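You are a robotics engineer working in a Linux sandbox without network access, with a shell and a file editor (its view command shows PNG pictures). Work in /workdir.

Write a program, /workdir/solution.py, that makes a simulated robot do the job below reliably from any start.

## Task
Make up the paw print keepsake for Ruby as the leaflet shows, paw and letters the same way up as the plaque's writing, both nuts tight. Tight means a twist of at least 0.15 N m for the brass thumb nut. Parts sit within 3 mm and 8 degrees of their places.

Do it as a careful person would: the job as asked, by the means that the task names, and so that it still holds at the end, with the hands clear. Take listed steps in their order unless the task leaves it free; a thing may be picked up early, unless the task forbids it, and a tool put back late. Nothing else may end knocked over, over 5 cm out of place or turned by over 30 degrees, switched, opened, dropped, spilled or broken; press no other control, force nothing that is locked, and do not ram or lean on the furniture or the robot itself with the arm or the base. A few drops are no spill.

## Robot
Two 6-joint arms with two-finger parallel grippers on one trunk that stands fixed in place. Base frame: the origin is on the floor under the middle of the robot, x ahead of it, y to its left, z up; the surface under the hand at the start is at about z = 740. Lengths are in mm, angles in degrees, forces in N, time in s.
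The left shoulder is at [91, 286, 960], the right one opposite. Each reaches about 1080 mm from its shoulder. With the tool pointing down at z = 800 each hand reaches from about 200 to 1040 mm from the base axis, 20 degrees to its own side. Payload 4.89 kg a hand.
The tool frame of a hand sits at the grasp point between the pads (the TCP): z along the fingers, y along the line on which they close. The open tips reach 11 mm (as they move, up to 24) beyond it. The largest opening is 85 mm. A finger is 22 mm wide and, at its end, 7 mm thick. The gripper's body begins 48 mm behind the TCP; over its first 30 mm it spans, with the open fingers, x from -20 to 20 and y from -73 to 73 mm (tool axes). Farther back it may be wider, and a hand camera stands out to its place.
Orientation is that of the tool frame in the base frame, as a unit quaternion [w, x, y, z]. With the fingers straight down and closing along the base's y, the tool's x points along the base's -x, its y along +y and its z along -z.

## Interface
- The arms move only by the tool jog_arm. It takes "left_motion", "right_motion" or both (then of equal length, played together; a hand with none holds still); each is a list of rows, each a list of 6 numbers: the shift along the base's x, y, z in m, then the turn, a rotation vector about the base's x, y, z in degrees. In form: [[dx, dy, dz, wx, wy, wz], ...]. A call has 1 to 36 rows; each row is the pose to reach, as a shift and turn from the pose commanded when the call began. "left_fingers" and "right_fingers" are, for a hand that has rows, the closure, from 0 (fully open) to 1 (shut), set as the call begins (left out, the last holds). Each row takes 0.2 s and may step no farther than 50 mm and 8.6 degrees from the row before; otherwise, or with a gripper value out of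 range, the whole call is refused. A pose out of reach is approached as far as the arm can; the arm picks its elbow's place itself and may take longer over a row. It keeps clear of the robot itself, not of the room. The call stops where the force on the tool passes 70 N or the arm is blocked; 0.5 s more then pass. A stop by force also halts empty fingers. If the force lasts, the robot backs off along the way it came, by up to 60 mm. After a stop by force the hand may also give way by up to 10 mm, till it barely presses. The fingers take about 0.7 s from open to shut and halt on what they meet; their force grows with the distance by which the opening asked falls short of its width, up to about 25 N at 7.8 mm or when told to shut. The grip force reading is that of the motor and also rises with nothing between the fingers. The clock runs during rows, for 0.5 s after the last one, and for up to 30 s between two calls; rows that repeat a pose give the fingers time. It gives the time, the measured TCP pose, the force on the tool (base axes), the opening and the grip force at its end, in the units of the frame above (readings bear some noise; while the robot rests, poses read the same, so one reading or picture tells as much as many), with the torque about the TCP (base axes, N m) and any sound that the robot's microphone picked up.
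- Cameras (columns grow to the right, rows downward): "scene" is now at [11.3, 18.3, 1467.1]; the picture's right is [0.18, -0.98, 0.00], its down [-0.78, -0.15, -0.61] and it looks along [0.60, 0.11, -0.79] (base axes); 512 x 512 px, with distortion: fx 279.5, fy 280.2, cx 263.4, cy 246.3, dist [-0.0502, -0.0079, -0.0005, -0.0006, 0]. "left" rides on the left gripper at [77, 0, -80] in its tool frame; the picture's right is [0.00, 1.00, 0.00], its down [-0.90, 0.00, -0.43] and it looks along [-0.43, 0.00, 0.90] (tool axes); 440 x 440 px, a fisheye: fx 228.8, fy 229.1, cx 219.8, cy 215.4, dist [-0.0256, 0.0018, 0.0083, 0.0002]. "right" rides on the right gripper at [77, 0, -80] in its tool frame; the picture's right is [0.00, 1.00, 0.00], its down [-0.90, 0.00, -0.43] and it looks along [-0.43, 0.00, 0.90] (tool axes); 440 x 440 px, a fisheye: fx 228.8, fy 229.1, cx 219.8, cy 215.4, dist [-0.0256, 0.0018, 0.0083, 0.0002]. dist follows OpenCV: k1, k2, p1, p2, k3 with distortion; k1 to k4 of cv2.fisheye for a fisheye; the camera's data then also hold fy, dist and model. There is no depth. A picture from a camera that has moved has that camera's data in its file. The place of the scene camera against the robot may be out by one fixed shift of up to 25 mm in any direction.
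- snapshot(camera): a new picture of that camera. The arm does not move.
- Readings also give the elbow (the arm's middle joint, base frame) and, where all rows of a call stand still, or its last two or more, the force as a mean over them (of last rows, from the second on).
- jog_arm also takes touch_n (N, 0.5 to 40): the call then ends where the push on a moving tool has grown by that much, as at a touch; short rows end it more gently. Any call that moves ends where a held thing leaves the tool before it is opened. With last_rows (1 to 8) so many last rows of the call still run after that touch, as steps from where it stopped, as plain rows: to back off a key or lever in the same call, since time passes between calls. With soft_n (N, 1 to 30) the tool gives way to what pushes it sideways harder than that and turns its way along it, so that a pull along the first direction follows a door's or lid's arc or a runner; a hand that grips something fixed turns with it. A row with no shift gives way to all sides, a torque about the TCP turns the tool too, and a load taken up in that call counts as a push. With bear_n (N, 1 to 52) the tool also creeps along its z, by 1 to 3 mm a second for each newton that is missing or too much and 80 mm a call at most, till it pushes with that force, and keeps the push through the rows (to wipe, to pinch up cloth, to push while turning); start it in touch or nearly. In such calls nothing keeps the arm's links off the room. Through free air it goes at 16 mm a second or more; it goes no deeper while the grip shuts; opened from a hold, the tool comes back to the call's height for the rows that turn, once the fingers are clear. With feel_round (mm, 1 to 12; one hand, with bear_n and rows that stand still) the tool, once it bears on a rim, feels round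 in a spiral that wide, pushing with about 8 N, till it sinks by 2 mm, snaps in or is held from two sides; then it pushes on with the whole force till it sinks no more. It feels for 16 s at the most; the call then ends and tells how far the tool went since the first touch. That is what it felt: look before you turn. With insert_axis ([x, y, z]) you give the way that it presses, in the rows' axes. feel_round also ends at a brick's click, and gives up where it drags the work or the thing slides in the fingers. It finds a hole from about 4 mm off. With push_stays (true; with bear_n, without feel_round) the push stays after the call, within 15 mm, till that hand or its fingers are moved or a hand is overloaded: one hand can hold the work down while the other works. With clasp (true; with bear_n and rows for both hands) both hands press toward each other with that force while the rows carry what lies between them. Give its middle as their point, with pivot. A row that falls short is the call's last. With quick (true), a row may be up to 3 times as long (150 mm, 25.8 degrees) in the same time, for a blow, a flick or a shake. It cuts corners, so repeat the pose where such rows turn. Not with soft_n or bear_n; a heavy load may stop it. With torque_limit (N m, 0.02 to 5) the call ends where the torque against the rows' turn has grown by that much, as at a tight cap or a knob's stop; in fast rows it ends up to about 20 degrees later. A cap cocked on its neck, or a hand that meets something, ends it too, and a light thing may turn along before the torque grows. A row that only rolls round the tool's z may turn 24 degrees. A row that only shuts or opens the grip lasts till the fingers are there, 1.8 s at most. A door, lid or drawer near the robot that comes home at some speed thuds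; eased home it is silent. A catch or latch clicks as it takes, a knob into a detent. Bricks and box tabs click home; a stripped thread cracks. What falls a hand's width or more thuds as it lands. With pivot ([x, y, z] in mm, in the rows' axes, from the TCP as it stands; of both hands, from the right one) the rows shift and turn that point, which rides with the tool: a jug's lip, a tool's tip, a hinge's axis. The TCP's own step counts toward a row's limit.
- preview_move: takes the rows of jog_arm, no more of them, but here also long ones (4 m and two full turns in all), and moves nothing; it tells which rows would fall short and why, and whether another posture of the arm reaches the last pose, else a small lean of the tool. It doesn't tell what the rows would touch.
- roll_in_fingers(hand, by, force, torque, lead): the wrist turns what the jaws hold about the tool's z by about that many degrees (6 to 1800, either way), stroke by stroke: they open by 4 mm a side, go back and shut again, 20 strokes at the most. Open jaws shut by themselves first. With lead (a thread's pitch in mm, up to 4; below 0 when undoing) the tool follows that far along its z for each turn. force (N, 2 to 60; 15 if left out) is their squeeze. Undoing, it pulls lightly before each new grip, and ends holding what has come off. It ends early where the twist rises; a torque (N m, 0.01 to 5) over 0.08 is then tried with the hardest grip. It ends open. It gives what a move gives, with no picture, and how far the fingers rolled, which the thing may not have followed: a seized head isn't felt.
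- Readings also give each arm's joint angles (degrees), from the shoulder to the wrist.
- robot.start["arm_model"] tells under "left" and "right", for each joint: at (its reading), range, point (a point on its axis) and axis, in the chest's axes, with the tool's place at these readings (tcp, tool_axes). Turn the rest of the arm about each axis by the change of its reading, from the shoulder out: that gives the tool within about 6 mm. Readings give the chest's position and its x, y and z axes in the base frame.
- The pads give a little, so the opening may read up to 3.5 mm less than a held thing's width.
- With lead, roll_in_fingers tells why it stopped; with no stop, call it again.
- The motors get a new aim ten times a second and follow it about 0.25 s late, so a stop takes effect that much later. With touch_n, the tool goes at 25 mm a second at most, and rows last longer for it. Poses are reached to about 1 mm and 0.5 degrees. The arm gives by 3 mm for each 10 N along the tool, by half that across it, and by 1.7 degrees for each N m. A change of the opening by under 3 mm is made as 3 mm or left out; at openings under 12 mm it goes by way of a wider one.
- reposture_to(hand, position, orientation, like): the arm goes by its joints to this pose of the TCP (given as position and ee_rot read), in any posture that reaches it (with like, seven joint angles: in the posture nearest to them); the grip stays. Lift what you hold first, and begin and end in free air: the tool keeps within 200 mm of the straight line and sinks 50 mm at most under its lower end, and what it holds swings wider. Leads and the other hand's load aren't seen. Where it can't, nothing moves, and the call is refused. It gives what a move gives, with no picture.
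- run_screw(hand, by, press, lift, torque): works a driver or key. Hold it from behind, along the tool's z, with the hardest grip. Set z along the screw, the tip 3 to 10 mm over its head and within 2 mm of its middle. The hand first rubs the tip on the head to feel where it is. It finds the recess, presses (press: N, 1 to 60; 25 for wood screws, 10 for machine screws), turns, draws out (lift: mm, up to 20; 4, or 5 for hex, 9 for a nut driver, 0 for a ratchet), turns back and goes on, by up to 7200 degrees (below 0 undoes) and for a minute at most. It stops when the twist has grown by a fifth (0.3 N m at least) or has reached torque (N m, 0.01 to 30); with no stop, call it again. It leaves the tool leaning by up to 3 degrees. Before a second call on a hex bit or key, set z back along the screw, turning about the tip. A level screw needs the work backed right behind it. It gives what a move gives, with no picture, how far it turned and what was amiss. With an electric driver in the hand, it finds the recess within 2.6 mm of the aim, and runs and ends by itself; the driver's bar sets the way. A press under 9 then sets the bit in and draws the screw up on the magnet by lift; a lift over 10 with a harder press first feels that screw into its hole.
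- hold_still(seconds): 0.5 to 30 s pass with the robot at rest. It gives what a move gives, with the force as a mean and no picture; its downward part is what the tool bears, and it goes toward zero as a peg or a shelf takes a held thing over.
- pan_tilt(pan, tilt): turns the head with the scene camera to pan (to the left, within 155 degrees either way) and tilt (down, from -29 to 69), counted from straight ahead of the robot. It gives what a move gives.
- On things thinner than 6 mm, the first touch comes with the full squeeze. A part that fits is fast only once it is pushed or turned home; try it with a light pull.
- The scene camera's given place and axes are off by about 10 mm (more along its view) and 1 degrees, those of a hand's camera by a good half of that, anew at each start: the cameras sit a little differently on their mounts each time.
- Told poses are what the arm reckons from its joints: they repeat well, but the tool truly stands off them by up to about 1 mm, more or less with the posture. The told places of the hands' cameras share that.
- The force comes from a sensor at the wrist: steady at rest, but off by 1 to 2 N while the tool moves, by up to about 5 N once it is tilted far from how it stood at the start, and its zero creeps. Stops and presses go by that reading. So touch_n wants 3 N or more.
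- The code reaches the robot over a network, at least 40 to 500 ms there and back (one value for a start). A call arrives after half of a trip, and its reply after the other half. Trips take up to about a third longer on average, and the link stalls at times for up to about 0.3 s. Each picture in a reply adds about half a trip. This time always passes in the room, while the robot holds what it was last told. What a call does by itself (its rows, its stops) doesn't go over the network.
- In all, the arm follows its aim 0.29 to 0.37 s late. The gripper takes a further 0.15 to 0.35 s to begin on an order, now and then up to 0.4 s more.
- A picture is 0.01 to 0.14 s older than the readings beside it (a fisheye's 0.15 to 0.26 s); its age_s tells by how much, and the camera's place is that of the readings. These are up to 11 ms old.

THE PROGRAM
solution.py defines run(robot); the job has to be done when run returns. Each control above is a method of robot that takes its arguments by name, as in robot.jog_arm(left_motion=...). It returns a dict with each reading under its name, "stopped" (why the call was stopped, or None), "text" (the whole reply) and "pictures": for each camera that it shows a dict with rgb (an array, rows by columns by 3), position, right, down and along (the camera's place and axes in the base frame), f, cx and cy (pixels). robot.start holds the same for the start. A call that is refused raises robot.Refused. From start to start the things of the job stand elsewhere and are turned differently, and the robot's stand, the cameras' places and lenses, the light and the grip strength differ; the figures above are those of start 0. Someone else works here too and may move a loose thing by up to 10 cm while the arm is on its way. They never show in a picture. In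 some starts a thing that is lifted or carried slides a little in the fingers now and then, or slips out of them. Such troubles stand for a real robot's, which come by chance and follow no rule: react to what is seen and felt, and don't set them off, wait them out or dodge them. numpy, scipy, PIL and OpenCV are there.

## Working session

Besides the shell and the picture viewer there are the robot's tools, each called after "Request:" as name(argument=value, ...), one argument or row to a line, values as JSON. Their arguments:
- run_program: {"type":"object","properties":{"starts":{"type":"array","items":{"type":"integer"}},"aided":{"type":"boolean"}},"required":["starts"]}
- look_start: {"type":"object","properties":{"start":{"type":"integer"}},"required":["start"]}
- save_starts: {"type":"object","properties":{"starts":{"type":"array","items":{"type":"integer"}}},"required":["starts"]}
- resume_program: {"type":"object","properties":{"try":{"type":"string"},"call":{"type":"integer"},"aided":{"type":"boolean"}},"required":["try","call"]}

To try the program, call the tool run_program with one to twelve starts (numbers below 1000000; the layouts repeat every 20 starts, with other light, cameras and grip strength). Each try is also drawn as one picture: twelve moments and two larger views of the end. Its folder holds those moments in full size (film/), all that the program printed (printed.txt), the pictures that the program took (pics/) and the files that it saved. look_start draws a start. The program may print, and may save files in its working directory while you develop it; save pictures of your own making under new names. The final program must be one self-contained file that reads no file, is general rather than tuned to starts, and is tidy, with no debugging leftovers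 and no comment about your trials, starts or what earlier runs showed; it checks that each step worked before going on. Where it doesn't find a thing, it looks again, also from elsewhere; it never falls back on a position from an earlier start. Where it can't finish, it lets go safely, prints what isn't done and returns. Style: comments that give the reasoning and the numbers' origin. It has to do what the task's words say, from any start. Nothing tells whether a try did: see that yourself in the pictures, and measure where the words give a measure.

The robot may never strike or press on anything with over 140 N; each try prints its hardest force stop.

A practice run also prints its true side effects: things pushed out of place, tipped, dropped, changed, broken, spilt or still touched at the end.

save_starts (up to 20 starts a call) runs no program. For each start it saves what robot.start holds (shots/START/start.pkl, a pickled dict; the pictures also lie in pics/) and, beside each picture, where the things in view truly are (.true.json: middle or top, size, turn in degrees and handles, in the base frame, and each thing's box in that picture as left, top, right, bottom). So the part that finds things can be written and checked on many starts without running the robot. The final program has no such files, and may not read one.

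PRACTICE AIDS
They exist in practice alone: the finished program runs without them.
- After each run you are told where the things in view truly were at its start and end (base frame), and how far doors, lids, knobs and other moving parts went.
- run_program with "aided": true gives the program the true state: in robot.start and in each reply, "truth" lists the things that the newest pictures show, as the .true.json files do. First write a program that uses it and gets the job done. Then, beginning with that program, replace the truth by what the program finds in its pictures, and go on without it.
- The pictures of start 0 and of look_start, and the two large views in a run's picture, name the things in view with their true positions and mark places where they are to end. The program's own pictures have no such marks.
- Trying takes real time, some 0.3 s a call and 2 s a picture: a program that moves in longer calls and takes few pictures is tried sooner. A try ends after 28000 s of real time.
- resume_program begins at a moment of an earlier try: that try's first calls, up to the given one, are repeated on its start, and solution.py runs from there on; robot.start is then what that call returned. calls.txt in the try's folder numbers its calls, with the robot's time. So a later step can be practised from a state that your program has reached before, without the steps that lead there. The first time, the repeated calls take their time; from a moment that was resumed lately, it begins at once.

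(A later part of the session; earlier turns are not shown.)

Request:
run_program(
  starts=[0,3,5,7,8,11,12,13,15,16,18,19],
  aided=true,
)

```text
start 0: the program crashed; ended at 7 s after 6 calls; force stops 0; side effects: none; picture: runs/013_start0/film.png
truly, at the start (base frame, mm): oak plaque middle [848.0, 162.0, 767.0], turned -7.0 degrees; paw cast middle [905.0, 520.0, 752.0], turned -90.0 degrees; red letter block middle [790.0, 420.0, 753.0], turned -82.0 degrees; yellow letter block middle [795.0, 542.0, 753.0], turned -96.0 degrees; green letter block middle [900.0, 422.0, 753.0], turned -100.0 degrees; blue letter block middle [820.0, 480.0, 753.0], turned -85.0 degrees; acrylic pane middle [901.0, -121.0, 758.0], turned -89.0 degrees; spacer sleeve middle [793.0, -27.0, 752.0], turned -89.0 degrees; spacer sleeve middle [794.0, -87.0, 752.0], turned -89.0 degrees; brass thumb nut middle [794.0, -152.0, 751.0], turned -89.0 degrees; brass thumb nut middle [795.0, -214.0, 751.0], turned -89.0 degrees; keepsake parts tray middle [839.0, -122.0, 747.0], turned -89.0 degrees; keepsake parts tray middle [850.0, 480.0, 746.0], turned -90.0 degrees
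truly, at the end (base frame, mm): oak plaque middle [848.0, 162.0, 767.0], turned -7.0 degrees; paw cast middle [905.0, 520.0, 752.0], turned -90.0 degrees; red letter block middle [790.0, 420.0, 753.0], turned -82.0 degrees; yellow letter block middle [795.0, 542.0, 753.0], turned -96.0 degrees; green letter block middle [900.0, 422.0, 753.0], turned -100.0 degrees; blue letter block middle [820.0, 480.0, 753.0], turned -85.0 degrees; acrylic pane middle [901.0, -121.0, 758.0], turned -89.0 degrees; spacer sleeve middle [793.0, -27.0, 752.0], turned -89.0 degrees; spacer sleeve middle [794.0, -87.0, 752.0], turned -89.0 degrees; brass thumb nut middle [794.0, -152.0, 751.0], turned -89.0 degrees; brass thumb nut middle [795.0, -214.0, 751.0], turned -89.0 degrees; teal t-shirt middle [684.0, 796.0, 786.0], its own corners (two of the hem, then the upper outer ends) [[641.0, 697.0, 742.0], [660.0, 730.0, 741.0], [724.0, 699.0, 770.0], [710.0, 700.0, 744.0]], the middle of its top edge [706.0, 855.0, 819.0], 13% lying open
 t 2.7 left [ 448.93  560.21 1020.03    0.     -0.      0.  ] F [-0.1, 0.2, 0.6] T [-0.02, -0.01, 0.0] gap 85.2 0.1 stop: None []
 t 6.1 right [ 450.2  -559.99 1019.8     0.     -0.      0.  ] F [-0.4, 0.6, -0.1] T [-0.09, -0.03, 0.0] gap 85.2 0.1 stop: None []
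[]
Traceback (most recent call last):
  File "solution.py", line 613, in run
    for h,t,s in ((L,trays[0],1),(R,trays[1],-1)):
                     ~~~~~^^^
IndexError: list index out of range

start 3: the program crashed; ended at 8 s after 6 calls; force stops 0; side effects: none; picture: runs/013_start3/film.png
truly, at the start (base frame, mm): oak plaque middle [876.0, 137.0, 767.0], turned -7.0 degrees; paw cast middle [955.0, 470.0, 752.0], turned -90.0 degrees; red letter block middle [840.0, 370.0, 753.0], turned -82.0 degrees; yellow letter block middle [845.0, 492.0, 753.0], turned -96.0 degrees; green letter block middle [950.0, 372.0, 753.0], turned -100.0 degrees; blue letter block middle [870.0, 430.0, 753.0], turned -85.0 degrees; acrylic pane middle [960.0, -140.0, 758.0], turned -87.0 degrees; spacer sleeve middle [849.0, -50.0, 752.0], turned -87.0 degrees; spacer sleeve middle [852.0, -110.0, 752.0], turned -87.0 degrees; brass thumb nut middle [855.0, -175.0, 751.0], turned -87.0 degrees; brass thumb nut middle [858.0, -237.0, 751.0], turned -87.0 degrees; keepsake parts tray middle [900.0, 430.0, 746.0], turned -90.0 degrees
truly, at the end (base frame, mm): oak plaque middle [876.0, 137.0, 767.0], turned -7.0 degrees; paw cast middle [955.0, 470.0, 752.0], turned -90.0 degrees; red letter block middle [840.0, 370.0, 753.0], turned -82.0 degrees; yellow letter block middle [845.0, 492.0, 753.0], turned -96.0 degrees; green letter block middle [950.0, 372.0, 753.0], turned -100.0 degrees; blue letter block middle [870.0, 430.0, 753.0], turned -85.0 degrees; acrylic pane middle [960.0, -140.0, 758.0], turned -87.0 degrees; spacer sleeve middle [849.0, -50.0, 752.0], turned -87.0 degrees; spacer sleeve middle [852.0, -110.0, 752.0], turned -87.0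 degrees; brass thumb nut middle [855.0, -175.0, 751.0], turned -87.0 degrees; brass thumb nut middle [858.0, -237.0, 751.0], turned -87.0 degrees; teal t-shirt middle [734.0, 746.0, 786.0], its own corners (two of the hem, then the upper outer ends) [[691.0, 647.0, 742.0], [710.0, 680.0, 741.0], [774.0, 649.0, 770.0], [760.0, 650.0, 744.0]], the middle of its top edge [756.0, 805.0, 819.0], 13% lying open
 t 3.3 left [ 449.6   560.05 1020.      0.     -0.      0.  ] F [0.1, -0.6, 0.0] T [0.08, 0.02, -0.02] gap 85.2 0.0 stop: None []
 t 6.6 right [ 450.22 -560.15 1020.12    0.     -0.      0.11] F [-0.3, 0.3, -0.1] T [-0.04, -0.04, 0.02] gap 85.2 0.1 stop: None []
[]
Traceback (most recent call last):
  File "solution.py", line 613, in run
    for h,t,s in ((L,trays[0],1),(R,trays[1],-1)):
                     ~~~~~^^^
IndexError: list index out of range

start 5: the program crashed; ended at 8 s after 6 calls; force stops 0; side effects: none; picture: runs/013_start5/film.png
truly, at the start (base frame, mm): oak plaque middle [905.0, 58.0, 767.0], turned 97.0 degrees; paw cast middle [956.0, 372.0, 752.0], turned -89.0 degrees; red letter block middle [842.0, 270.0, 753.0], turned -81.0 degrees; yellow letter block middle [846.0, 392.0, 753.0], turned -95.0 degrees; green letter block middle [952.0, 274.0, 753.0], turned -99.0 degrees; blue letter block middle [872.0, 331.0, 753.0], turned -84.0 degrees; acrylic pane middle [955.0, -290.0, 758.0], turned -98.0 degrees; spacer sleeve middle [862.0, -181.0, 752.0], turned -98.0 degrees; spacer sleeve middle [854.0, -241.0, 752.0], turned -98.0 degrees; brass thumb nut middle [845.0, -305.0, 751.0], turned -98.0 degrees; brass thumb nut middle [836.0, -366.0, 751.0], turned -98.0 degrees; keepsake parts tray middle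 [893.0, -281.0, 747.0], turned -98.0 degrees; keepsake parts tray middle [902.0, 331.0, 746.0], turned -89.0 degrees
truly, at the end (base frame, mm): oak plaque middle [905.0, 58.0, 767.0], turned 97.0 degrees; paw cast middle [956.0, 372.0, 752.0], turned -89.0 degrees; red letter block middle [842.0, 270.0, 753.0], turned -81.0 degrees; yellow letter block middle [846.0, 392.0, 753.0], turned -95.0 degrees; green letter block middle [952.0, 274.0, 753.0], turned -99.0 degrees; blue letter block middle [872.0, 331.0, 753.0], turned -84.0 degrees; acrylic pane middle [955.0, -290.0, 758.0], turned -98.0 degrees; spacer sleeve middle [862.0, -181.0, 752.0], turned -98.0 degrees; spacer sleeve middle [854.0, -241.0, 752.0], turned -98.0 degrees; brass thumb nut middle [845.0, -305.0, 751.0], turned -98.0 degrees; brass thumb nut middle [836.0, -366.0, 751.0], turned -98.0 degrees; teal t-shirt middle [734.0, 646.0, 786.0], its own corners (two of the hem, then the upper outer ends) [[691.0, 547.0, 742.0], [710.0, 580.0, 741.0], [774.0, 549.0, 770.0], [760.0, 550.0, 744.0]], the middle of its top edge [756.0, 705.0, 819.0], 13% lying open
 t 3.8 left [ 450.08  560.34 1019.69    0.     -0.      0.  ] F [0.3, -0.6, -0.4] T [0.09, 0.02, 0.0] gap 85.3 0.1 stop: None []
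 t 6.8 right [ 449.94 -559.61 1020.34    0.     -0.      0.  ] F [-0.4, 0.4, -0.2] T [-0.04, -0.06, 0.01] gap 85.3 0.1 stop: None []
[]
Traceback (most recent call last):
  File "solution.py", line 613, in run
    for h,t,s in ((L,trays[0],1),(R,trays[1],-1)):
                     ~~~~~^^^
IndexError: list index out of range

start 7: the program crashed; ended at 8 s after 6 calls; force stops 0; side effects: none; picture: runs/013_start7/film.png
truly, at the start (base frame, mm): oak plaque middle [866.0, 172.0, 767.0], turned 83.0 degrees; paw cast middle [959.0, 484.0, 752.0], turned -90.0 degrees; red letter block middle [845.0, 383.0, 753.0], turned -82.0 degrees; yellow letter block middle [849.0, 505.0, 753.0], turned -96.0 degrees; green letter block middle [955.0, 386.0, 753.0], turned -100.0 degrees; blue letter block middle [874.0, 443.0, 753.0], turned -85.0 degrees; acrylic pane middle [962.0, -167.0, 758.0], turned -89.0 degrees; spacer sleeve middle [854.0, -73.0, 752.0], turned -89.0 degrees; spacer sleeve middle [854.0, -133.0, 752.0], turned -89.0 degrees; brass thumb nut middle [855.0, -198.0, 751.0], turned -89.0 degrees; brass thumb nut middle [856.0, -260.0, 751.0], turned -89.0 degrees; keepsake parts tray middle [904.0, 443.0, 746.0], turned -90.0 degrees; teal t-shirt middle [734.0, 746.0, 786.0], its own corners (two of the hem, then the upper outer ends) [[691.0, 647.0, 742.0], [710.0, 680.0, 741.0], [774.0, 649.0, 770.0], [760.0, 650.0, 744.0]], the middle of its top edge [756.0, 805.0, 819.0], 13% lying open
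truly, at the end (base frame, mm): oak plaque middle [866.0, 172.0, 767.0], turned 83.0 degrees; paw cast middle [959.0, 484.0, 752.0], turned -90.0 degrees; red letter block middle [845.0, 383.0, 753.0], turned -82.0 degrees; yellow letter block middle [849.0, 505.0, 753.0], turned -96.0 degrees; green letter block middle [955.0, 386.0, 753.0], turned -100.0 degrees; blue letter block middle [874.0, 443.0, 753.0], turned -85.0 degrees; acrylic pane middle [962.0, -167.0, 758.0], turned -89.0 degrees; spacer sleeve middle [854.0, -73.0, 752.0], turned -89.0 degrees; spacer sleeve middle [854.0, -133.0, 752.0], turned -89.0 degrees; brass thumb nut middle [855.0, -198.0, 751.0], turned -89.0 degrees; brass thumb nut middle [856.0, -260.0, 751.0], turned -89.0 degrees; teal t-shirt middle [734.0, 746.0, 786.0], its own corners (two of the hem, then the upper outer ends) [[691.0, 647.0, 742.0], [710.0, 680.0, 741.0], [774.0, 649.0, 770.0], [760.0, 650.0, 744.0]], the middle of its top edge [756.0, 805.0, 819.0], 13% lying open
 t 3.3 left [ 449.81  560.21 1020.42    0.     -0.      0.  ] F [0.0, -0.2, 0.2] T [0.04, 0.0, 0.01] gap 85.2 0.0 stop: None []
 t 7.0 right [ 450.17 -560.09 1019.67    0.     -0.      0.11] F [0.2, 0.6, 0.0] T [-0.08, 0.04, 0.0] gap 85.2 0.0 stop: None []
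[]
Traceback (most recent call last):
  File "solution.py", line 613, in run
    for h,t,s in ((L,trays[0],1),(R,trays[1],-1)):
                     ~~~~~^^^
IndexError: list index out of range

start 8: the program crashed; ended at 11 s after 6 calls; force stops 0; side effects: none; picture: runs/013_start8/film.png
truly, at the start (base frame, mm): oak plaque middle [890.0, 58.0, 767.0], turned -9.0 degrees; paw cast middle [960.0, 484.0, 752.0], turned -92.0 degrees; red letter block middle [842.0, 388.0, 753.0], turned -84.0 degrees; yellow letter block middle [851.0, 510.0, 753.0], turned -98.0 degrees; green letter block middle [952.0, 386.0, 753.0], turned -102.0 degrees; blue letter block middle [874.0, 447.0, 753.0], turned -87.0 degrees; acrylic pane middle [951.0, -194.0, 758.0], turned -97.0 degrees; spacer sleeve middle [856.0, -87.0, 752.0], turned -97.0 degrees; spacer sleeve middle [849.0, -147.0, 752.0], turned -97.0 degrees; brass thumb nut middle [841.0, -211.0, 751.0], turned -97.0 degrees; brass thumb nut middle [834.0, -273.0, 751.0], turned -97.0 degrees; keepsake parts tray middle [889.0, -187.0, 747.0], turned -97.0 degrees
truly, at the end (base frame, mm): oak plaque middle [890.0, 58.0, 767.0], turned -9.0 degrees; paw cast middle [960.0, 484.0, 752.0], turned -92.0 degrees; red letter block middle [842.0, 388.0, 753.0], turned -84.0 degrees; yellow letter block middle [851.0, 510.0, 753.0], turned -98.0 degrees; green letter block middle [952.0, 386.0, 753.0], turned -102.0 degrees; blue letter block middle [874.0, 447.0, 753.0], turned -87.0 degrees; acrylic pane middle [951.0, -194.0, 758.0], turned -97.0 degrees; spacer sleeve middle [849.0, -147.0, 752.0], turned -97.0 degrees; brass thumb nut middle [841.0, -211.0, 751.0], turned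 -97.0 degrees; brass thumb nut middle [834.0, -273.0, 751.0], turned -97.0 degrees; teal t-shirt middle [734.0, 746.0, 786.0], its own corners (two of the hem, then the upper outer ends) [[691.0, 647.0, 742.0], [710.0, 680.0, 741.0], [774.0, 649.0, 770.0], [760.0, 650.0, 744.0]], the middle of its top edge [756.0, 805.0, 819.0], 13% lying open
 t 4.8 left [ 449.79  559.96 1020.09   -0.11   -0.      0.  ] F [-0.3, -0.7, -0.4] T [0.08, -0.06, 0.01] gap 85.2 0.0 stop: None []
 t 8.7 right [ 449.96 -559.35 1019.86    0.     -0.      0.  ] F [0.4, 0.3, -0.6] T [-0.04, 0.08, 0.01] gap 85.2 0.0 stop: None []
[]
Traceback (most recent call last):
  File "solution.py", line 613, in run
    for h,t,s in ((L,trays[0],1),(R,trays[1],-1)):
                     ~~~~~^^^
IndexError: list index out of range

start 11: the program crashed; ended at 7 s after 6 calls; force stops 0; side effects: none; picture: runs/013_start11/film.png
truly, at the start (base frame, mm): oak plaque middle [827.0, 243.0, 767.0], turned -27.0 degrees; paw cast middle [959.0, 516.0, 752.0], turned -92.0 degrees; red letter block middle [841.0, 419.0, 753.0], turned -84.0 degrees; yellow letter block middle [850.0, 541.0, 753.0], turned -98.0 degrees; green letter block middle [951.0, 418.0, 753.0], turned -102.0 degrees; blue letter block middle [873.0, 478.0, 753.0], turned -87.0 degrees; acrylic pane middle [949.0, -86.0, 758.0], turned -89.0 degrees; spacer sleeve middle [840.0, 8.0, 752.0], turned -89.0 degrees; spacer sleeve middle [841.0, -52.0, 752.0], turned -89.0 degrees; brass thumb nut middle [842.0, -117.0, 751.0], turned -89.0 degrees; brass thumb nut middle [843.0, -179.0, 751.0], turned -89.0 degrees; keepsake parts tray middle [887.0, -86.0, 747.0], turned -89.0 degrees
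truly, at the end (base frame, mm): oak plaque middle [827.0, 243.0, 767.0], turned -27.0 degrees; paw cast middle [959.0, 516.0, 752.0], turned -92.0 degrees; red letter block middle [841.0, 419.0, 753.0], turned -84.0 degrees; yellow letter block middle [850.0, 541.0, 753.0], turned -98.0 degrees; green letter block middle [951.0, 418.0, 753.0], turned -102.0 degrees; blue letter block middle [873.0, 478.0, 753.0], turned -87.0 degrees; acrylic pane middle [949.0, -86.0, 758.0], turned -89.0 degrees; spacer sleeve middle [840.0, 8.0, 752.0], turned -89.0 degrees; spacer sleeve middle [841.0, -52.0, 752.0], turned -89.0 degrees; brass thumb nut middle [842.0, -117.0, 751.0], turned -89.0 degrees; brass thumb nut middle [843.0, -179.0, 751.0], turned -89.0 degrees; teal t-shirt middle [734.0, 796.0, 786.0], its own corners (two of the hem, then the upper outer ends) [[691.0, 697.0, 742.0], [710.0, 730.0, 741.0], [774.0, 699.0, 770.0], [760.0, 700.0, 744.0]], the middle of its top edge [756.0, 855.0, 819.0], 13% lying open
 t 2.4 left [ 449.78  559.84 1020.18    0.11    0.11    0.11] F [-0.6, 0.4, 0.5] T [-0.07, -0.09, -0.01] gap 85.1 0.0 stop: None []
 t 5.7 right [ 450.26 -559.74 1019.96   -0.11   -0.11   -0.  ] F [0.1, 0.4, -0.2] T [-0.04, 0.01, -0.01] gap 85.1 0.0 stop: None []
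[]
Traceback (most recent call last):
  File "solution.py", line 613, in run
    for h,t,s in ((L,trays[0],1),(R,trays[1],-1)):
                     ~~~~~^^^
IndexError: list index out of range

start 12: the program crashed; ended at 11 s after 6 calls; force stops 0; side effects: none; picture: runs/013_start12/film.png
truly, at the start (base frame, mm): oak plaque middle [795.0, 66.0, 767.0], turned -152.0 degrees; paw cast middle [905.0, 420.0, 752.0], turned -90.0 degrees; red letter block middle [790.0, 320.0, 753.0], turned -82.0 degrees; yellow letter block middle [795.0, 442.0, 753.0], turned -96.0 degrees; green letter block middle [900.0, 322.0, 753.0], turned -100.0 degrees; blue letter block middle [820.0, 380.0, 753.0], turned -85.0 degrees; acrylic pane middle [903.0, -243.0, 758.0], turned -94.0 degrees; spacer sleeve middle [802.0, -141.0, 752.0], turned -94.0 degrees; spacer sleeve middle [798.0, -201.0, 752.0], turned -94.0 degrees; brass thumb nut middle [794.0, -266.0, 751.0], turned -94.0 degrees; brass thumb nut middle [790.0, -328.0, 751.0], turned -94.0 degrees; keepsake parts tray middle [841.0, -239.0, 747.0], turned -94.0 degrees; keepsake parts tray middle [850.0, 380.0, 746.0], turned -90.0 degrees
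truly, at the end (base frame, mm): oak plaque middle [795.0, 66.0, 767.0], turned -152.0 degrees; paw cast middle [905.0, 420.0, 752.0], turned -90.0 degrees; red letter block middle [790.0, 320.0, 753.0], turned -82.0 degrees; yellow letter block middle [795.0, 442.0, 753.0], turned -96.0 degrees; green letter block middle [900.0, 322.0, 753.0], turned -100.0 degrees; blue letter block middle [820.0, 380.0, 753.0], turned -85.0 degrees; acrylic pane middle [903.0, -243.0, 758.0], turned -94.0 degrees; spacer sleeve middle [802.0, -141.0, 752.0], turned -94.0 degrees; spacer sleeve middle [798.0, -201.0, 752.0], turned -94.0 degrees; brass thumb nut middle [794.0, -266.0, 751.0], turned -94.0 degrees; brass thumb nut middle [790.0, -328.0, 751.0], turned -94.0 degrees; teal t-shirt middle [684.0, 696.0, 786.0], its own corners (two of the hem, then the upper outer ends) [[641.0, 597.0, 742.0], [660.0, 630.0, 741.0], [724.0, 599.0, 770.0], [710.0, 600.0, 744.0]], the middle of its top edge [706.0, 755.0, 819.0], 13% lying open
 t 5.1 left [ 449.83  560.29 1019.93    0.     -0.      0.  ] F [0.4, 0.0, 0.0] T [0.02, 0.04, 0.01] gap 85.2 0.1 stop: None []
 t 8.6 right [ 450.45 -559.51 1019.95   -0.11   -0.      0.11] F [-0.1, -0.1, 0.0] T [0.02, 0.0, 0.01] gap 85.2 0.1 stop: None []
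[]
Traceback (most recent call last):
  File "solution.py", line 613, in run
    for h,t,s in ((L,trays[0],1),(R,trays[1],-1)):
                     ~~~~~^^^
IndexError: list index out of range

start 13: the program crashed; ended at 7 s after 6 calls; force stops 0; side effects: none; picture: runs/013_start13/film.png
truly, at the start (base frame, mm): oak plaque middle [884.0, 10.0, 767.0], turned 119.0 degrees; paw cast middle [905.0, 320.0, 752.0], turned -90.0 degrees; red letter block middle [790.0, 220.0, 753.0], turned -82.0 degrees; yellow letter block middle [795.0, 342.0, 753.0], turned -96.0 degrees; green letter block middle [900.0, 222.0, 753.0], turned -100.0 degrees; blue letter block middle [820.0, 280.0, 753.0], turned -85.0 degrees; acrylic pane middle [908.0, -330.0, 758.0], turned -99.0 degrees; spacer sleeve middle [816.0, -220.0, 752.0], turned -99.0 degrees; spacer sleeve middle [807.0, -279.0, 752.0], turned -99.0 degrees; brass thumb nut middle [797.0, -343.0, 751.0], turned -99.0 degrees; brass thumb nut middle [788.0, -404.0, 751.0], turned -99.0 degrees; keepsake parts tray middle [846.0, -320.0, 747.0], turned -99.0 degrees; keepsake parts tray middle [850.0, 280.0, 746.0], turned -90.0 degrees; teal t-shirt middle [684.0, 596.0, 786.0], its own corners (two of the hem, then the upper outer ends) [[641.0, 498.0, 742.0], [660.0, 530.0, 741.0], [724.0, 500.0, 770.0], [709.0, 500.0, 744.0]], the middle of its top edge [705.0, 655.0, 819.0], 13% lying open
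truly, at the end (base frame, mm): oak plaque middle [884.0, 10.0, 767.0], turned 119.0 degrees; paw cast middle [905.0, 320.0, 752.0], turned -90.0 degrees; red letter block middle [790.0, 220.0, 753.0], turned -82.0 degrees; yellow letter block middle [795.0, 342.0, 753.0], turned -96.0 degrees; green letter block middle [900.0, 222.0, 753.0], turned -100.0 degrees; blue letter block middle [820.0, 280.0, 753.0], turned -85.0 degrees; acrylic pane middle [908.0, -330.0, 758.0], turned -99.0 degrees; spacer sleeve middle [816.0, -220.0, 752.0], turned -99.0 degrees; spacer sleeve middle [807.0, -279.0, 752.0], turned -99.0 degrees; brass thumb nut middle [797.0, -343.0, 751.0], turned -99.0 degrees; brass thumb nut middle [788.0, -404.0, 751.0], turned -99.0 degrees; teal t-shirt middle [684.0, 596.0, 786.0], its own corners (two of the hem, then the upper outer ends) [[641.0, 498.0, 742.0], [660.0, 530.0, 741.0], [724.0, 500.0, 770.0], [709.0, 500.0, 744.0]], the middle of its top edge [705.0, 655.0, 819.0], 13% lying open
 t 3.3 left [ 450.02  560.05 1020.32    0.     -0.      0.  ] F [0.5, -1.0, 0.3] T [0.15, 0.06, 0.01] gap 85.1 0.1 stop: None []
 t 6.2 right [ 449.93 -560.09 1019.73    0.11    0.11   -0.  ] F [-0.2, 0.0, 0.1] T [-0.01, -0.02, -0.01] gap 85.1 0.0 stop: None []
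[]
Traceback (most recent call last):
  File "solution.py", line 613, in run
    for h,t,s in ((L,trays[0],1),(R,trays[1],-1)):
                     ~~~~~^^^
IndexError: list index out of range

start 15: the program crashed; ended at 6 s after 6 calls; force stops 0; side effects: none; picture: runs/013_start15/film.png
truly, at the start (base frame, mm): oak plaque middle [831.0, 76.0, 767.0], turned 170.0 degrees; paw cast middle [905.0, 420.0, 752.0], turned -90.0 degrees; red letter block middle [790.0, 320.0, 753.0], turned -82.0 degrees; yellow letter block middle [795.0, 442.0, 753.0], turned -96.0 degrees; green letter block middle [900.0, 322.0, 753.0], turned -100.0 degrees; blue letter block middle [820.0, 380.0, 753.0], turned -85.0 degrees; acrylic pane middle [911.0, -214.0, 758.0], turned -93.0 degrees; spacer sleeve middle [809.0, -114.0, 752.0], turned -93.0 degrees; spacer sleeve middle [806.0, -174.0, 752.0], turned -93.0 degrees; brass thumb nut middle [803.0, -239.0, 751.0], turned -93.0 degrees; brass thumb nut middle [800.0, -301.0, 751.0], turned -93.0 degrees; keepsake parts tray middle [850.0, 380.0, 746.0], turned -90.0 degrees
truly, at the end (base frame, mm): oak plaque middle [831.0, 76.0, 767.0], turned 170.0 degrees; paw cast middle [905.0, 420.0, 752.0], turned -90.0 degrees; red letter block middle [790.0, 320.0, 753.0], turned -82.0 degrees; yellow letter block middle [795.0, 442.0, 753.0], turned -96.0 degrees; green letter block middle [900.0, 322.0, 753.0], turned -100.0 degrees; blue letter block middle [820.0, 380.0, 753.0], turned -85.0 degrees; acrylic pane middle [911.0, -214.0, 758.0], turned -93.0 degrees; spacer sleeve middle [809.0, -114.0, 752.0], turned -93.0 degrees; spacer sleeve middle [806.0, -174.0, 752.0], turned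 -93.0 degrees; brass thumb nut middle [803.0, -239.0, 751.0], turned -93.0 degrees; brass thumb nut middle [800.0, -301.0, 751.0], turned -93.0 degrees; teal t-shirt middle [684.0, 696.0, 786.0], its own corners (two of the hem, then the upper outer ends) [[641.0, 597.0, 742.0], [660.0, 630.0, 741.0], [724.0, 599.0, 770.0], [710.0, 600.0, 744.0]], the middle of its top edge [706.0, 755.0, 819.0], 13% lying open
 t 3.0 left [ 449.87  560.74 1020.07    0.     -0.11    0.  ] F [0.3, 0.0, -0.1] T [0.0, 0.03, 0.01] gap 85.2 0.1 stop: None []
 t 4.9 right [ 450.18 -559.57 1019.78    0.     -0.11    0.  ] F [-0.1, 0.2, -0.2] T [-0.05, -0.04, -0.01] gap 85.2 0.1 stop: None []
[]
Traceback (most recent call last):
  File "solution.py", line 613, in run
    for h,t,s in ((L,trays[0],1),(R,trays[1],-1)):
                     ~~~~~^^^
IndexError: list index out of range

start 16: the program crashed; ended at 8 s after 6 calls; force stops 0; side effects: none; picture: runs/013_start16/film.png
truly, at the start (base frame, mm): oak plaque middle [848.0, 95.0, 767.0], turned -51.0 degrees; paw cast middle [905.0, 420.0, 752.0], turned -90.0 degrees; red letter block middle [790.0, 320.0, 753.0], turned -82.0 degrees; yellow letter block middle [795.0, 442.0, 753.0], turned -96.0 degrees; green letter block middle [900.0, 322.0, 753.0], turned -100.0 degrees; blue letter block middle [820.0, 380.0, 753.0], turned -85.0 degrees; acrylic pane middle [903.0, -214.0, 758.0], turned -90.0 degrees; spacer sleeve middle [797.0, -119.0, 752.0], turned -90.0 degrees; spacer sleeve middle [796.0, -179.0, 752.0], turned -90.0 degrees; brass thumb nut middle [796.0, -244.0, 751.0], turned -90.0 degrees; brass thumb nut middle [796.0, -306.0, 751.0], turned -90.0 degrees; keepsake parts tray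 middle [841.0, -214.0, 747.0], turned -90.0 degrees; keepsake parts tray middle [850.0, 380.0, 746.0], turned -90.0 degrees
truly, at the end (base frame, mm): oak plaque middle [848.0, 95.0, 767.0], turned -51.0 degrees; paw cast middle [905.0, 420.0, 752.0], turned -90.0 degrees; red letter block middle [790.0, 320.0, 753.0], turned -82.0 degrees; yellow letter block middle [795.0, 442.0, 753.0], turned -96.0 degrees; green letter block middle [900.0, 322.0, 753.0], turned -100.0 degrees; blue letter block middle [820.0, 380.0, 753.0], turned -85.0 degrees; acrylic pane middle [903.0, -214.0, 758.0], turned -90.0 degrees; spacer sleeve middle [797.0, -119.0, 752.0], turned -90.0 degrees; spacer sleeve middle [796.0, -179.0, 752.0], turned -90.0 degrees; brass thumb nut middle [796.0, -244.0, 751.0], turned -90.0 degrees; brass thumb nut middle [796.0, -306.0, 751.0], turned -90.0 degrees; teal t-shirt middle [684.0, 696.0, 786.0], its own corners (two of the hem, then the upper outer ends) [[641.0, 598.0, 742.0], [660.0, 630.0, 741.0], [724.0, 600.0, 770.0], [709.0, 600.0, 744.0]], the middle of its top edge [705.0, 755.0, 819.0], 13% lying open
 t 3.4 left [ 449.46  560.04 1020.36    0.      0.11    0.  ] F [0.1, -0.3, 0.3] T [0.04, 0.01, 0.0] gap 85.2 0.0 stop: None []
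 t 6.5 right [ 449.91 -559.83 1020.51    0.     -0.      0.  ] F [0.1, 0.3, -0.3] T [-0.04, 0.01, 0.0] gap 85.2 0.0 stop: None []
[]
Traceback (most recent call last):
  File "solution.py", line 613, in run
    for h,t,s in ((L,trays[0],1),(R,trays[1],-1)):
                     ~~~~~^^^
IndexError: list index out of range

start 18: the program crashed; ended at 9 s after 6 calls; force stops 0; side effects: none; picture: runs/013_start18/film.png
truly, at the start (base frame, mm): oak plaque middle [877.0, 110.0, 767.0], turned -17.0 degrees; paw cast middle [956.0, 362.0, 752.0], turned -90.0 degrees; red letter block middle [841.0, 261.0, 753.0], turned -82.0 degrees; yellow letter block middle [846.0, 383.0, 753.0], turned -96.0 degrees; green letter block middle [951.0, 264.0, 753.0], turned -100.0 degrees; blue letter block middle [871.0, 321.0, 753.0], turned -85.0 degrees; acrylic pane middle [963.0, -251.0, 758.0], turned -85.0 degrees; spacer sleeve middle [849.0, -165.0, 752.0], turned -85.0 degrees; spacer sleeve middle [854.0, -225.0, 752.0], turned -85.0 degrees; brass thumb nut middle [859.0, -290.0, 751.0], turned -85.0 degrees; brass thumb nut middle [864.0, -352.0, 751.0], turned -85.0 degrees; keepsake parts tray middle [901.0, 321.0, 746.0], turned -90.0 degrees; teal t-shirt middle [734.0, 646.0, 786.0], its own corners (two of the hem, then the upper outer ends) [[691.0, 547.0, 742.0], [710.0, 580.0, 741.0], [774.0, 549.0, 770.0], [760.0, 550.0, 744.0]], the middle of its top edge [756.0, 705.0, 819.0], 13% lying open
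truly, at the end (base frame, mm): oak plaque middle [877.0, 110.0, 767.0], turned -17.0 degrees; paw cast middle [956.0, 362.0, 752.0], turned -90.0 degrees; red letter block middle [841.0, 261.0, 753.0], turned -82.0 degrees; yellow letter block middle [846.0, 383.0, 753.0], turned -96.0 degrees; green letter block middle [951.0, 264.0, 753.0], turned -100.0 degrees; blue letter block middle [871.0, 321.0, 753.0], turned -85.0 degrees; acrylic pane middle [963.0, -251.0, 758.0], turned -85.0 degrees; spacer sleeve middle [849.0, -165.0, 752.0], turned -85.0 degrees; spacer sleeve middle [854.0, -225.0, 752.0], turned -85.0 degrees; brass thumb nut middle [859.0, -290.0, 751.0], turned -85.0 degrees; brass thumb nut middle [864.0, -352.0, 751.0], turned -85.0 degrees; teal t-shirt middle [734.0, 646.0, 786.0], its own corners (two of the hem, then the upper outer ends) [[691.0, 547.0, 742.0], [710.0, 580.0, 741.0], [774.0, 549.0, 770.0], [760.0, 550.0, 744.0]], the middle of its top edge [756.0, 705.0, 819.0], 13% lying open
 t 3.8 left [ 449.71  560.63 1019.61   -0.11   -0.      0.  ] F [0.4, -0.2, 0.4] T [0.04, 0.03, 0.0] gap 85.2 0.0 stop: None []
 t 7.2 right [ 449.72 -559.72 1019.72    0.     -0.      0.11] F [0.5, 1.1, -0.1] T [-0.15, 0.06, 0.01] gap 85.2 0.0 stop: None []
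[]
Traceback (most recent call last):
  File "solution.py", line 613, in run
    for h,t,s in ((L,trays[0],1),(R,trays[1],-1)):
                     ~~~~~^^^
IndexError: list index out of range

start 19: the program crashed; ended at 6 s after 6 calls; force stops 0; side effects: none; picture: runs/013_start19/film.png
truly, at the start (base frame, mm): oak plaque middle [843.0, 128.0, 767.0], turned -23.0 degrees; paw cast middle [905.0, 420.0, 752.0], turned -90.0 degrees; red letter block middle [790.0, 320.0, 753.0], turned -82.0 degrees; yellow letter block middle [795.0, 442.0, 753.0], turned -96.0 degrees; green letter block middle [900.0, 322.0, 753.0], turned -100.0 degrees; blue letter block middle [820.0, 380.0, 753.0], turned -85.0 degrees; acrylic pane middle [908.0, -206.0, 758.0], turned -84.0 degrees; spacer sleeve middle [791.0, -123.0, 752.0], turned -84.0 degrees; spacer sleeve middle [798.0, -183.0, 752.0], turned -84.0 degrees; brass thumb nut middle [805.0, -247.0, 751.0], turned -84.0 degrees; brass thumb nut middle [811.0, -309.0, 751.0], turned -84.0 degrees; keepsake parts tray middle [846.0, -213.0, 747.0], turned -84.0 degrees; teal t-shirt middle [684.0, 696.0, 786.0], its own corners (two of the hem, then the upper outer ends) [[641.0, 597.0, 742.0], [660.0, 630.0, 741.0], [724.0, 599.0, 770.0], [710.0, 600.0, 744.0]], the middle of its top edge [706.0, 755.0, 819.0], 13% lying open
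truly, at the end (base frame, mm): oak plaque middle [843.0, 128.0, 767.0], turned -23.0 degrees; paw cast middle [905.0, 420.0, 752.0], turned -90.0 degrees; red letter block middle [790.0, 320.0, 753.0], turned -82.0 degrees; yellow letter block middle [795.0, 442.0, 753.0], turned -96.0 degrees; green letter block middle [900.0, 322.0, 753.0], turned -100.0 degrees; blue letter block middle [820.0, 380.0, 753.0], turned -85.0 degrees; acrylic pane middle [908.0, -206.0, 758.0], turned -84.0 degrees; spacer sleeve middle [791.0, -123.0, 752.0], turned -84.0 degrees; spacer sleeve middle [798.0, -183.0, 752.0], turned -84.0 degrees; brass thumb nut middle [805.0, -247.0, 751.0], turned -84.0 degrees; brass thumb nut middle [811.0, -309.0, 751.0], turned -84.0 degrees; teal t-shirt middle [684.0, 696.0, 786.0], its own corners (two of the hem, then the upper outer ends) [[641.0, 597.0, 742.0], [660.0, 630.0, 741.0], [724.0, 599.0, 770.0], [710.0, 600.0, 744.0]], the middle of its top edge [706.0, 755.0, 819.0], 13% lying open
 t 2.0 left [ 449.69  560.23 1020.29    0.     -0.11    0.  ] F [-0.2, 0.4, -0.2] T [-0.05, -0.02, 0.01] gap 85.3 0.1 stop: None []
 t 5.1 right [ 449.27 -559.61 1020.07   -0.23   -0.      0.11] F [0.1, -0.1, -0.4] T [0.01, 0.03, 0.0] gap 85.3 0.2 stop: None []
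[]
Traceback (most recent call last):
  File "solution.py", line 613, in run
    for h,t,s in ((L,trays[0],1),(R,trays[1],-1)):
                     ~~~~~^^^
IndexError: list index out of range
```

```bash
cd /workdir; ls runs; cut -c1-200 runs/013*/printed.txt
```

```text
002_start0
003_start1
004_start13
005_start1
006_start1
007_start1
008_start1
009_start1
010_start1
011_start1
012_start1
013_start0
013_start11
013_start12
013_start13
013_start15
013_start16
013_start18
013_start19
013_start3
013_start5
013_start7
013_start8
 t 2.7 left [ 448.93  560.21 1020.03    0.     -0.      0.  ] F [-0.1, 0.2, 0.6] T [-0.02, -0.01, 0.0] gap 85.2 0.1 stop: None []
 t 6.1 right [ 450.2  -559.99 1019.8     0.     -0.      0.  ] F [-0.4, 0.6, -0.1] T [-0.09, -0.03, 0.0] gap 85.2 0.1 stop: None []
[]
Traceback (most recent call last):
  File "solution.py", line 613, in run
    for h,t,s in ((L,trays[0],1),(R,trays[1],-1)):
                     ~~~~~^^^
IndexError: list index out of range
 t 2.4 left [ 449.78  559.84 1020.18    0.11    0.11    0.11] F [-0.6, 0.4, 0.5] T [-0.07, -0.09, -0.01] gap 85.1 0.0 stop: None []
 t 5.7 right [ 450.26 -559.74 1019.96   -0.11   -0.11   -0.  ] F [0.1, 0.4, -0.2] T [-0.04, 0.01, -0.01] gap 85.1 0.0 stop: None []
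[]
Traceback (most recent call last):
  File "solution.py", line 613, in run
    for h,t,s in ((L,trays[0],1),(R,trays[1],-1)):
                     ~~~~~^^^
IndexError: list index out of range
 t 5.1 left [ 449.83  560.29 1019.93    0.     -0.      0.  ] F [0.4, 0.0, 0.0] T [0.02, 0.04, 0.01] gap 85.2 0.1 stop: None []
 t 8.6 right [ 450.45 -559.51 1019.95   -0.11   -0.      0.11] F [-0.1, -0.1, 0.0] T [0.02, 0.0, 0.01] gap 85.2 0.1 stop: None []
[]
Traceback (most recent call last):
  File "solution.py", line 613, in run
    for h,t,s in ((L,trays[0],1),(R,trays[1],-1)):
                     ~~~~~^^^
IndexError: list index out of range
 t 3.3 left [ 450.02  560.05 1020.32    0.     -0.      0.  ] F [0.5, -1.0, 0.3] T [0.15, 0.06, 0.01] gap 85.1 0.1 stop: None []
 t 6.2 right [ 449.93 -560.09 1019.73    0.11    0.11   -0.  ] F [-0.2, 0.0, 0.1] T [-0.01, -0.02, -0.01] gap 85.1 0.0 stop: None []
[]
Traceback (most recent call last):
  File "solution.py", line 613, in run
    for h,t,s in ((L,trays[0],1),(R,trays[1],-1)):
                     ~~~~~^^^
IndexError: list index out of range
 t 3.0 left [ 449.87  560.74 1020.07    0.     -0.11    0.  ] F [0.3, 0.0, -0.1] T [0.0, 0.03, 0.01] gap 85.2 0.1 stop: None []
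 t 4.9 right [ 450.18 -559.57 1019.78    0.     -0.11    0.  ] F [-0.1, 0.2, -0.2] T [-0.05, -0.04, -0.01] gap 85.2 0.1 stop: None []
[]
Traceback (most recent call last):
  File "solution.py", line 613, in run
    for h,t,s in ((L,trays[0],1),(R,trays[1],-1)):
                     ~~~~~^^^
IndexError: list index out of range
 t 3.4 left [ 449.46  560.04 1020.36    0.      0.11    0.  ] F [0.1, -0.3, 0.3] T [0.04, 0.01, 0.0] gap 85.2 0.0 stop: None []
 t 6.5 right [ 449.91 -559.83 1020.51    0.     -0.      0.  ] F [0.1, 0.3, -0.3] T [-0.04, 0.01, 0.0] gap 85.2 0.0 stop: None []
[]
Traceback (most recent call last):
  File "solution.py", line 613, in run
    for h,t,s in ((L,trays[0],1),(R,trays[1],-1)):
                     ~~~~~^^^
IndexError: list index out of range
 t 3.8 left [ 449.71  560.63 1019.61   -0.11   -0.      0.  ] F [0.4, -0.2, 0.4] T [0.04, 0.03, 0.0] gap 85.2 0.0 stop: None []
 t 7.2 right [ 449.72 -559.72 1019.72    0.     -0.      0.11] F [0.5, 1.1, -0.1] T [-0.15, 0.06, 0.01] gap 85.2 0.0 stop: None []
[]
Traceback (most recent call last):
  File "solution.py", line 613, in run
    for h,t,s in ((L,trays[0],1),(R,trays[1],-1)):
                     ~~~~~^^^
IndexError: list index out of range
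 t 2.0 left [ 449.69  560.23 1020.29    0.     -0.11    0.  ] F [-0.2, 0.4, -0.2] T [-0.05, -0.02, 0.01] gap 85.3 0.1 stop: None []
 t 5.1 right [ 449.27 -559.61 1020.07   -0.23   -0.      0.11] F [0.1, -0.1, -0.4] T [0.01, 0.03, 0.0] gap 85.3 0.2 stop: None []
[]
Traceback (most recent call last):
  File "solution.py", line 613, in run
    for h,t,s in ((L,trays[0],1),(R,trays[1],-1)):
                     ~~~~~^^^
IndexError: list index out of range
 t 3.3 left [ 449.6   560.05 1020.      0.     -0.      0.  ] F [0.1, -0.6, 0.0] T [0.08, 0.02, -0.02] gap 85.2 0.0 stop: None []
 t 6.6 right [ 450.22 -560.15 1020.12    0.     -0.      0.11] F [-0.3, 0.3, -0.1] T [-0.04, -0.04, 0.02] gap 85.2 0.1 stop: None []
[]
Traceback (most recent call last):
  File "solution.py", line 613, in run
    for h,t,s in ((L,trays[0],1),(R,trays[1],-1)):
                     ~~~~~^^^
IndexError: list index out of range
 t 3.8 left [ 450.08  560.34 1019.69    0.     -0.      0.  ] F [0.3, -0.6, -0.4] T [0.09, 0.02, 0.0] gap 85.3 0.1 stop: None []
 t 6.8 right [ 449.94 -559.61 1020.34    0.     -0.      0.  ] F [-0.4, 0.4, -0.2] T [-0.04, -0.06, 0.01] gap 85.3 0.1 stop: None []
[]
Traceback (most recent call last):
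  File "solution.py", line 613, in run
    for h,t,s in ((L,trays[0],1),(R,trays[1],-1)):
                     ~~~~~^^^
IndexError: list index out of range
 t 3.3 left [ 449.81  560.21 1020.42    0.     -0.      0.  ] F [0.0, -0.2, 0.2] T [0.04, 0.0, 0.01] gap 85.2 0.0 stop: None []
 t 7.0 right [ 450.17 -560.09 1019.67    0.     -0.      0.11] F [0.2, 0.6, 0.0] T [-0.08, 0.04, 0.0] gap 85.2 0.0 stop: None []
[]
Traceback (most recent call last):
  File "solution.py", line 613, in run
    for h,t,s in ((L,trays[0],1),(R,trays[1],-1)):
                     ~~~~~^^^
IndexError: list index out of range
 t 4.8 left [ 449.79  559.96 1020.09   -0.11   -0.      0.  ] F [-0.3, -0.7, -0.4] T [0.08, -0.06, 0.01] gap 85.2 0.0 stop: None []
 t 8.7 right [ 449.96 -559.35 1019.86    0.     -0.      0.  ] F [0.4, 0.3, -0.6] T [-0.04, 0.08, 0.01] gap 85.2 0.0 stop: None []
[]
Traceback (most recent call last):
  File "solution.py", line 613, in run
    for h,t,s in ((L,trays[0],1),(R,trays[1],-1)):
                     ~~~~~^^^
IndexError: list index out of range
```

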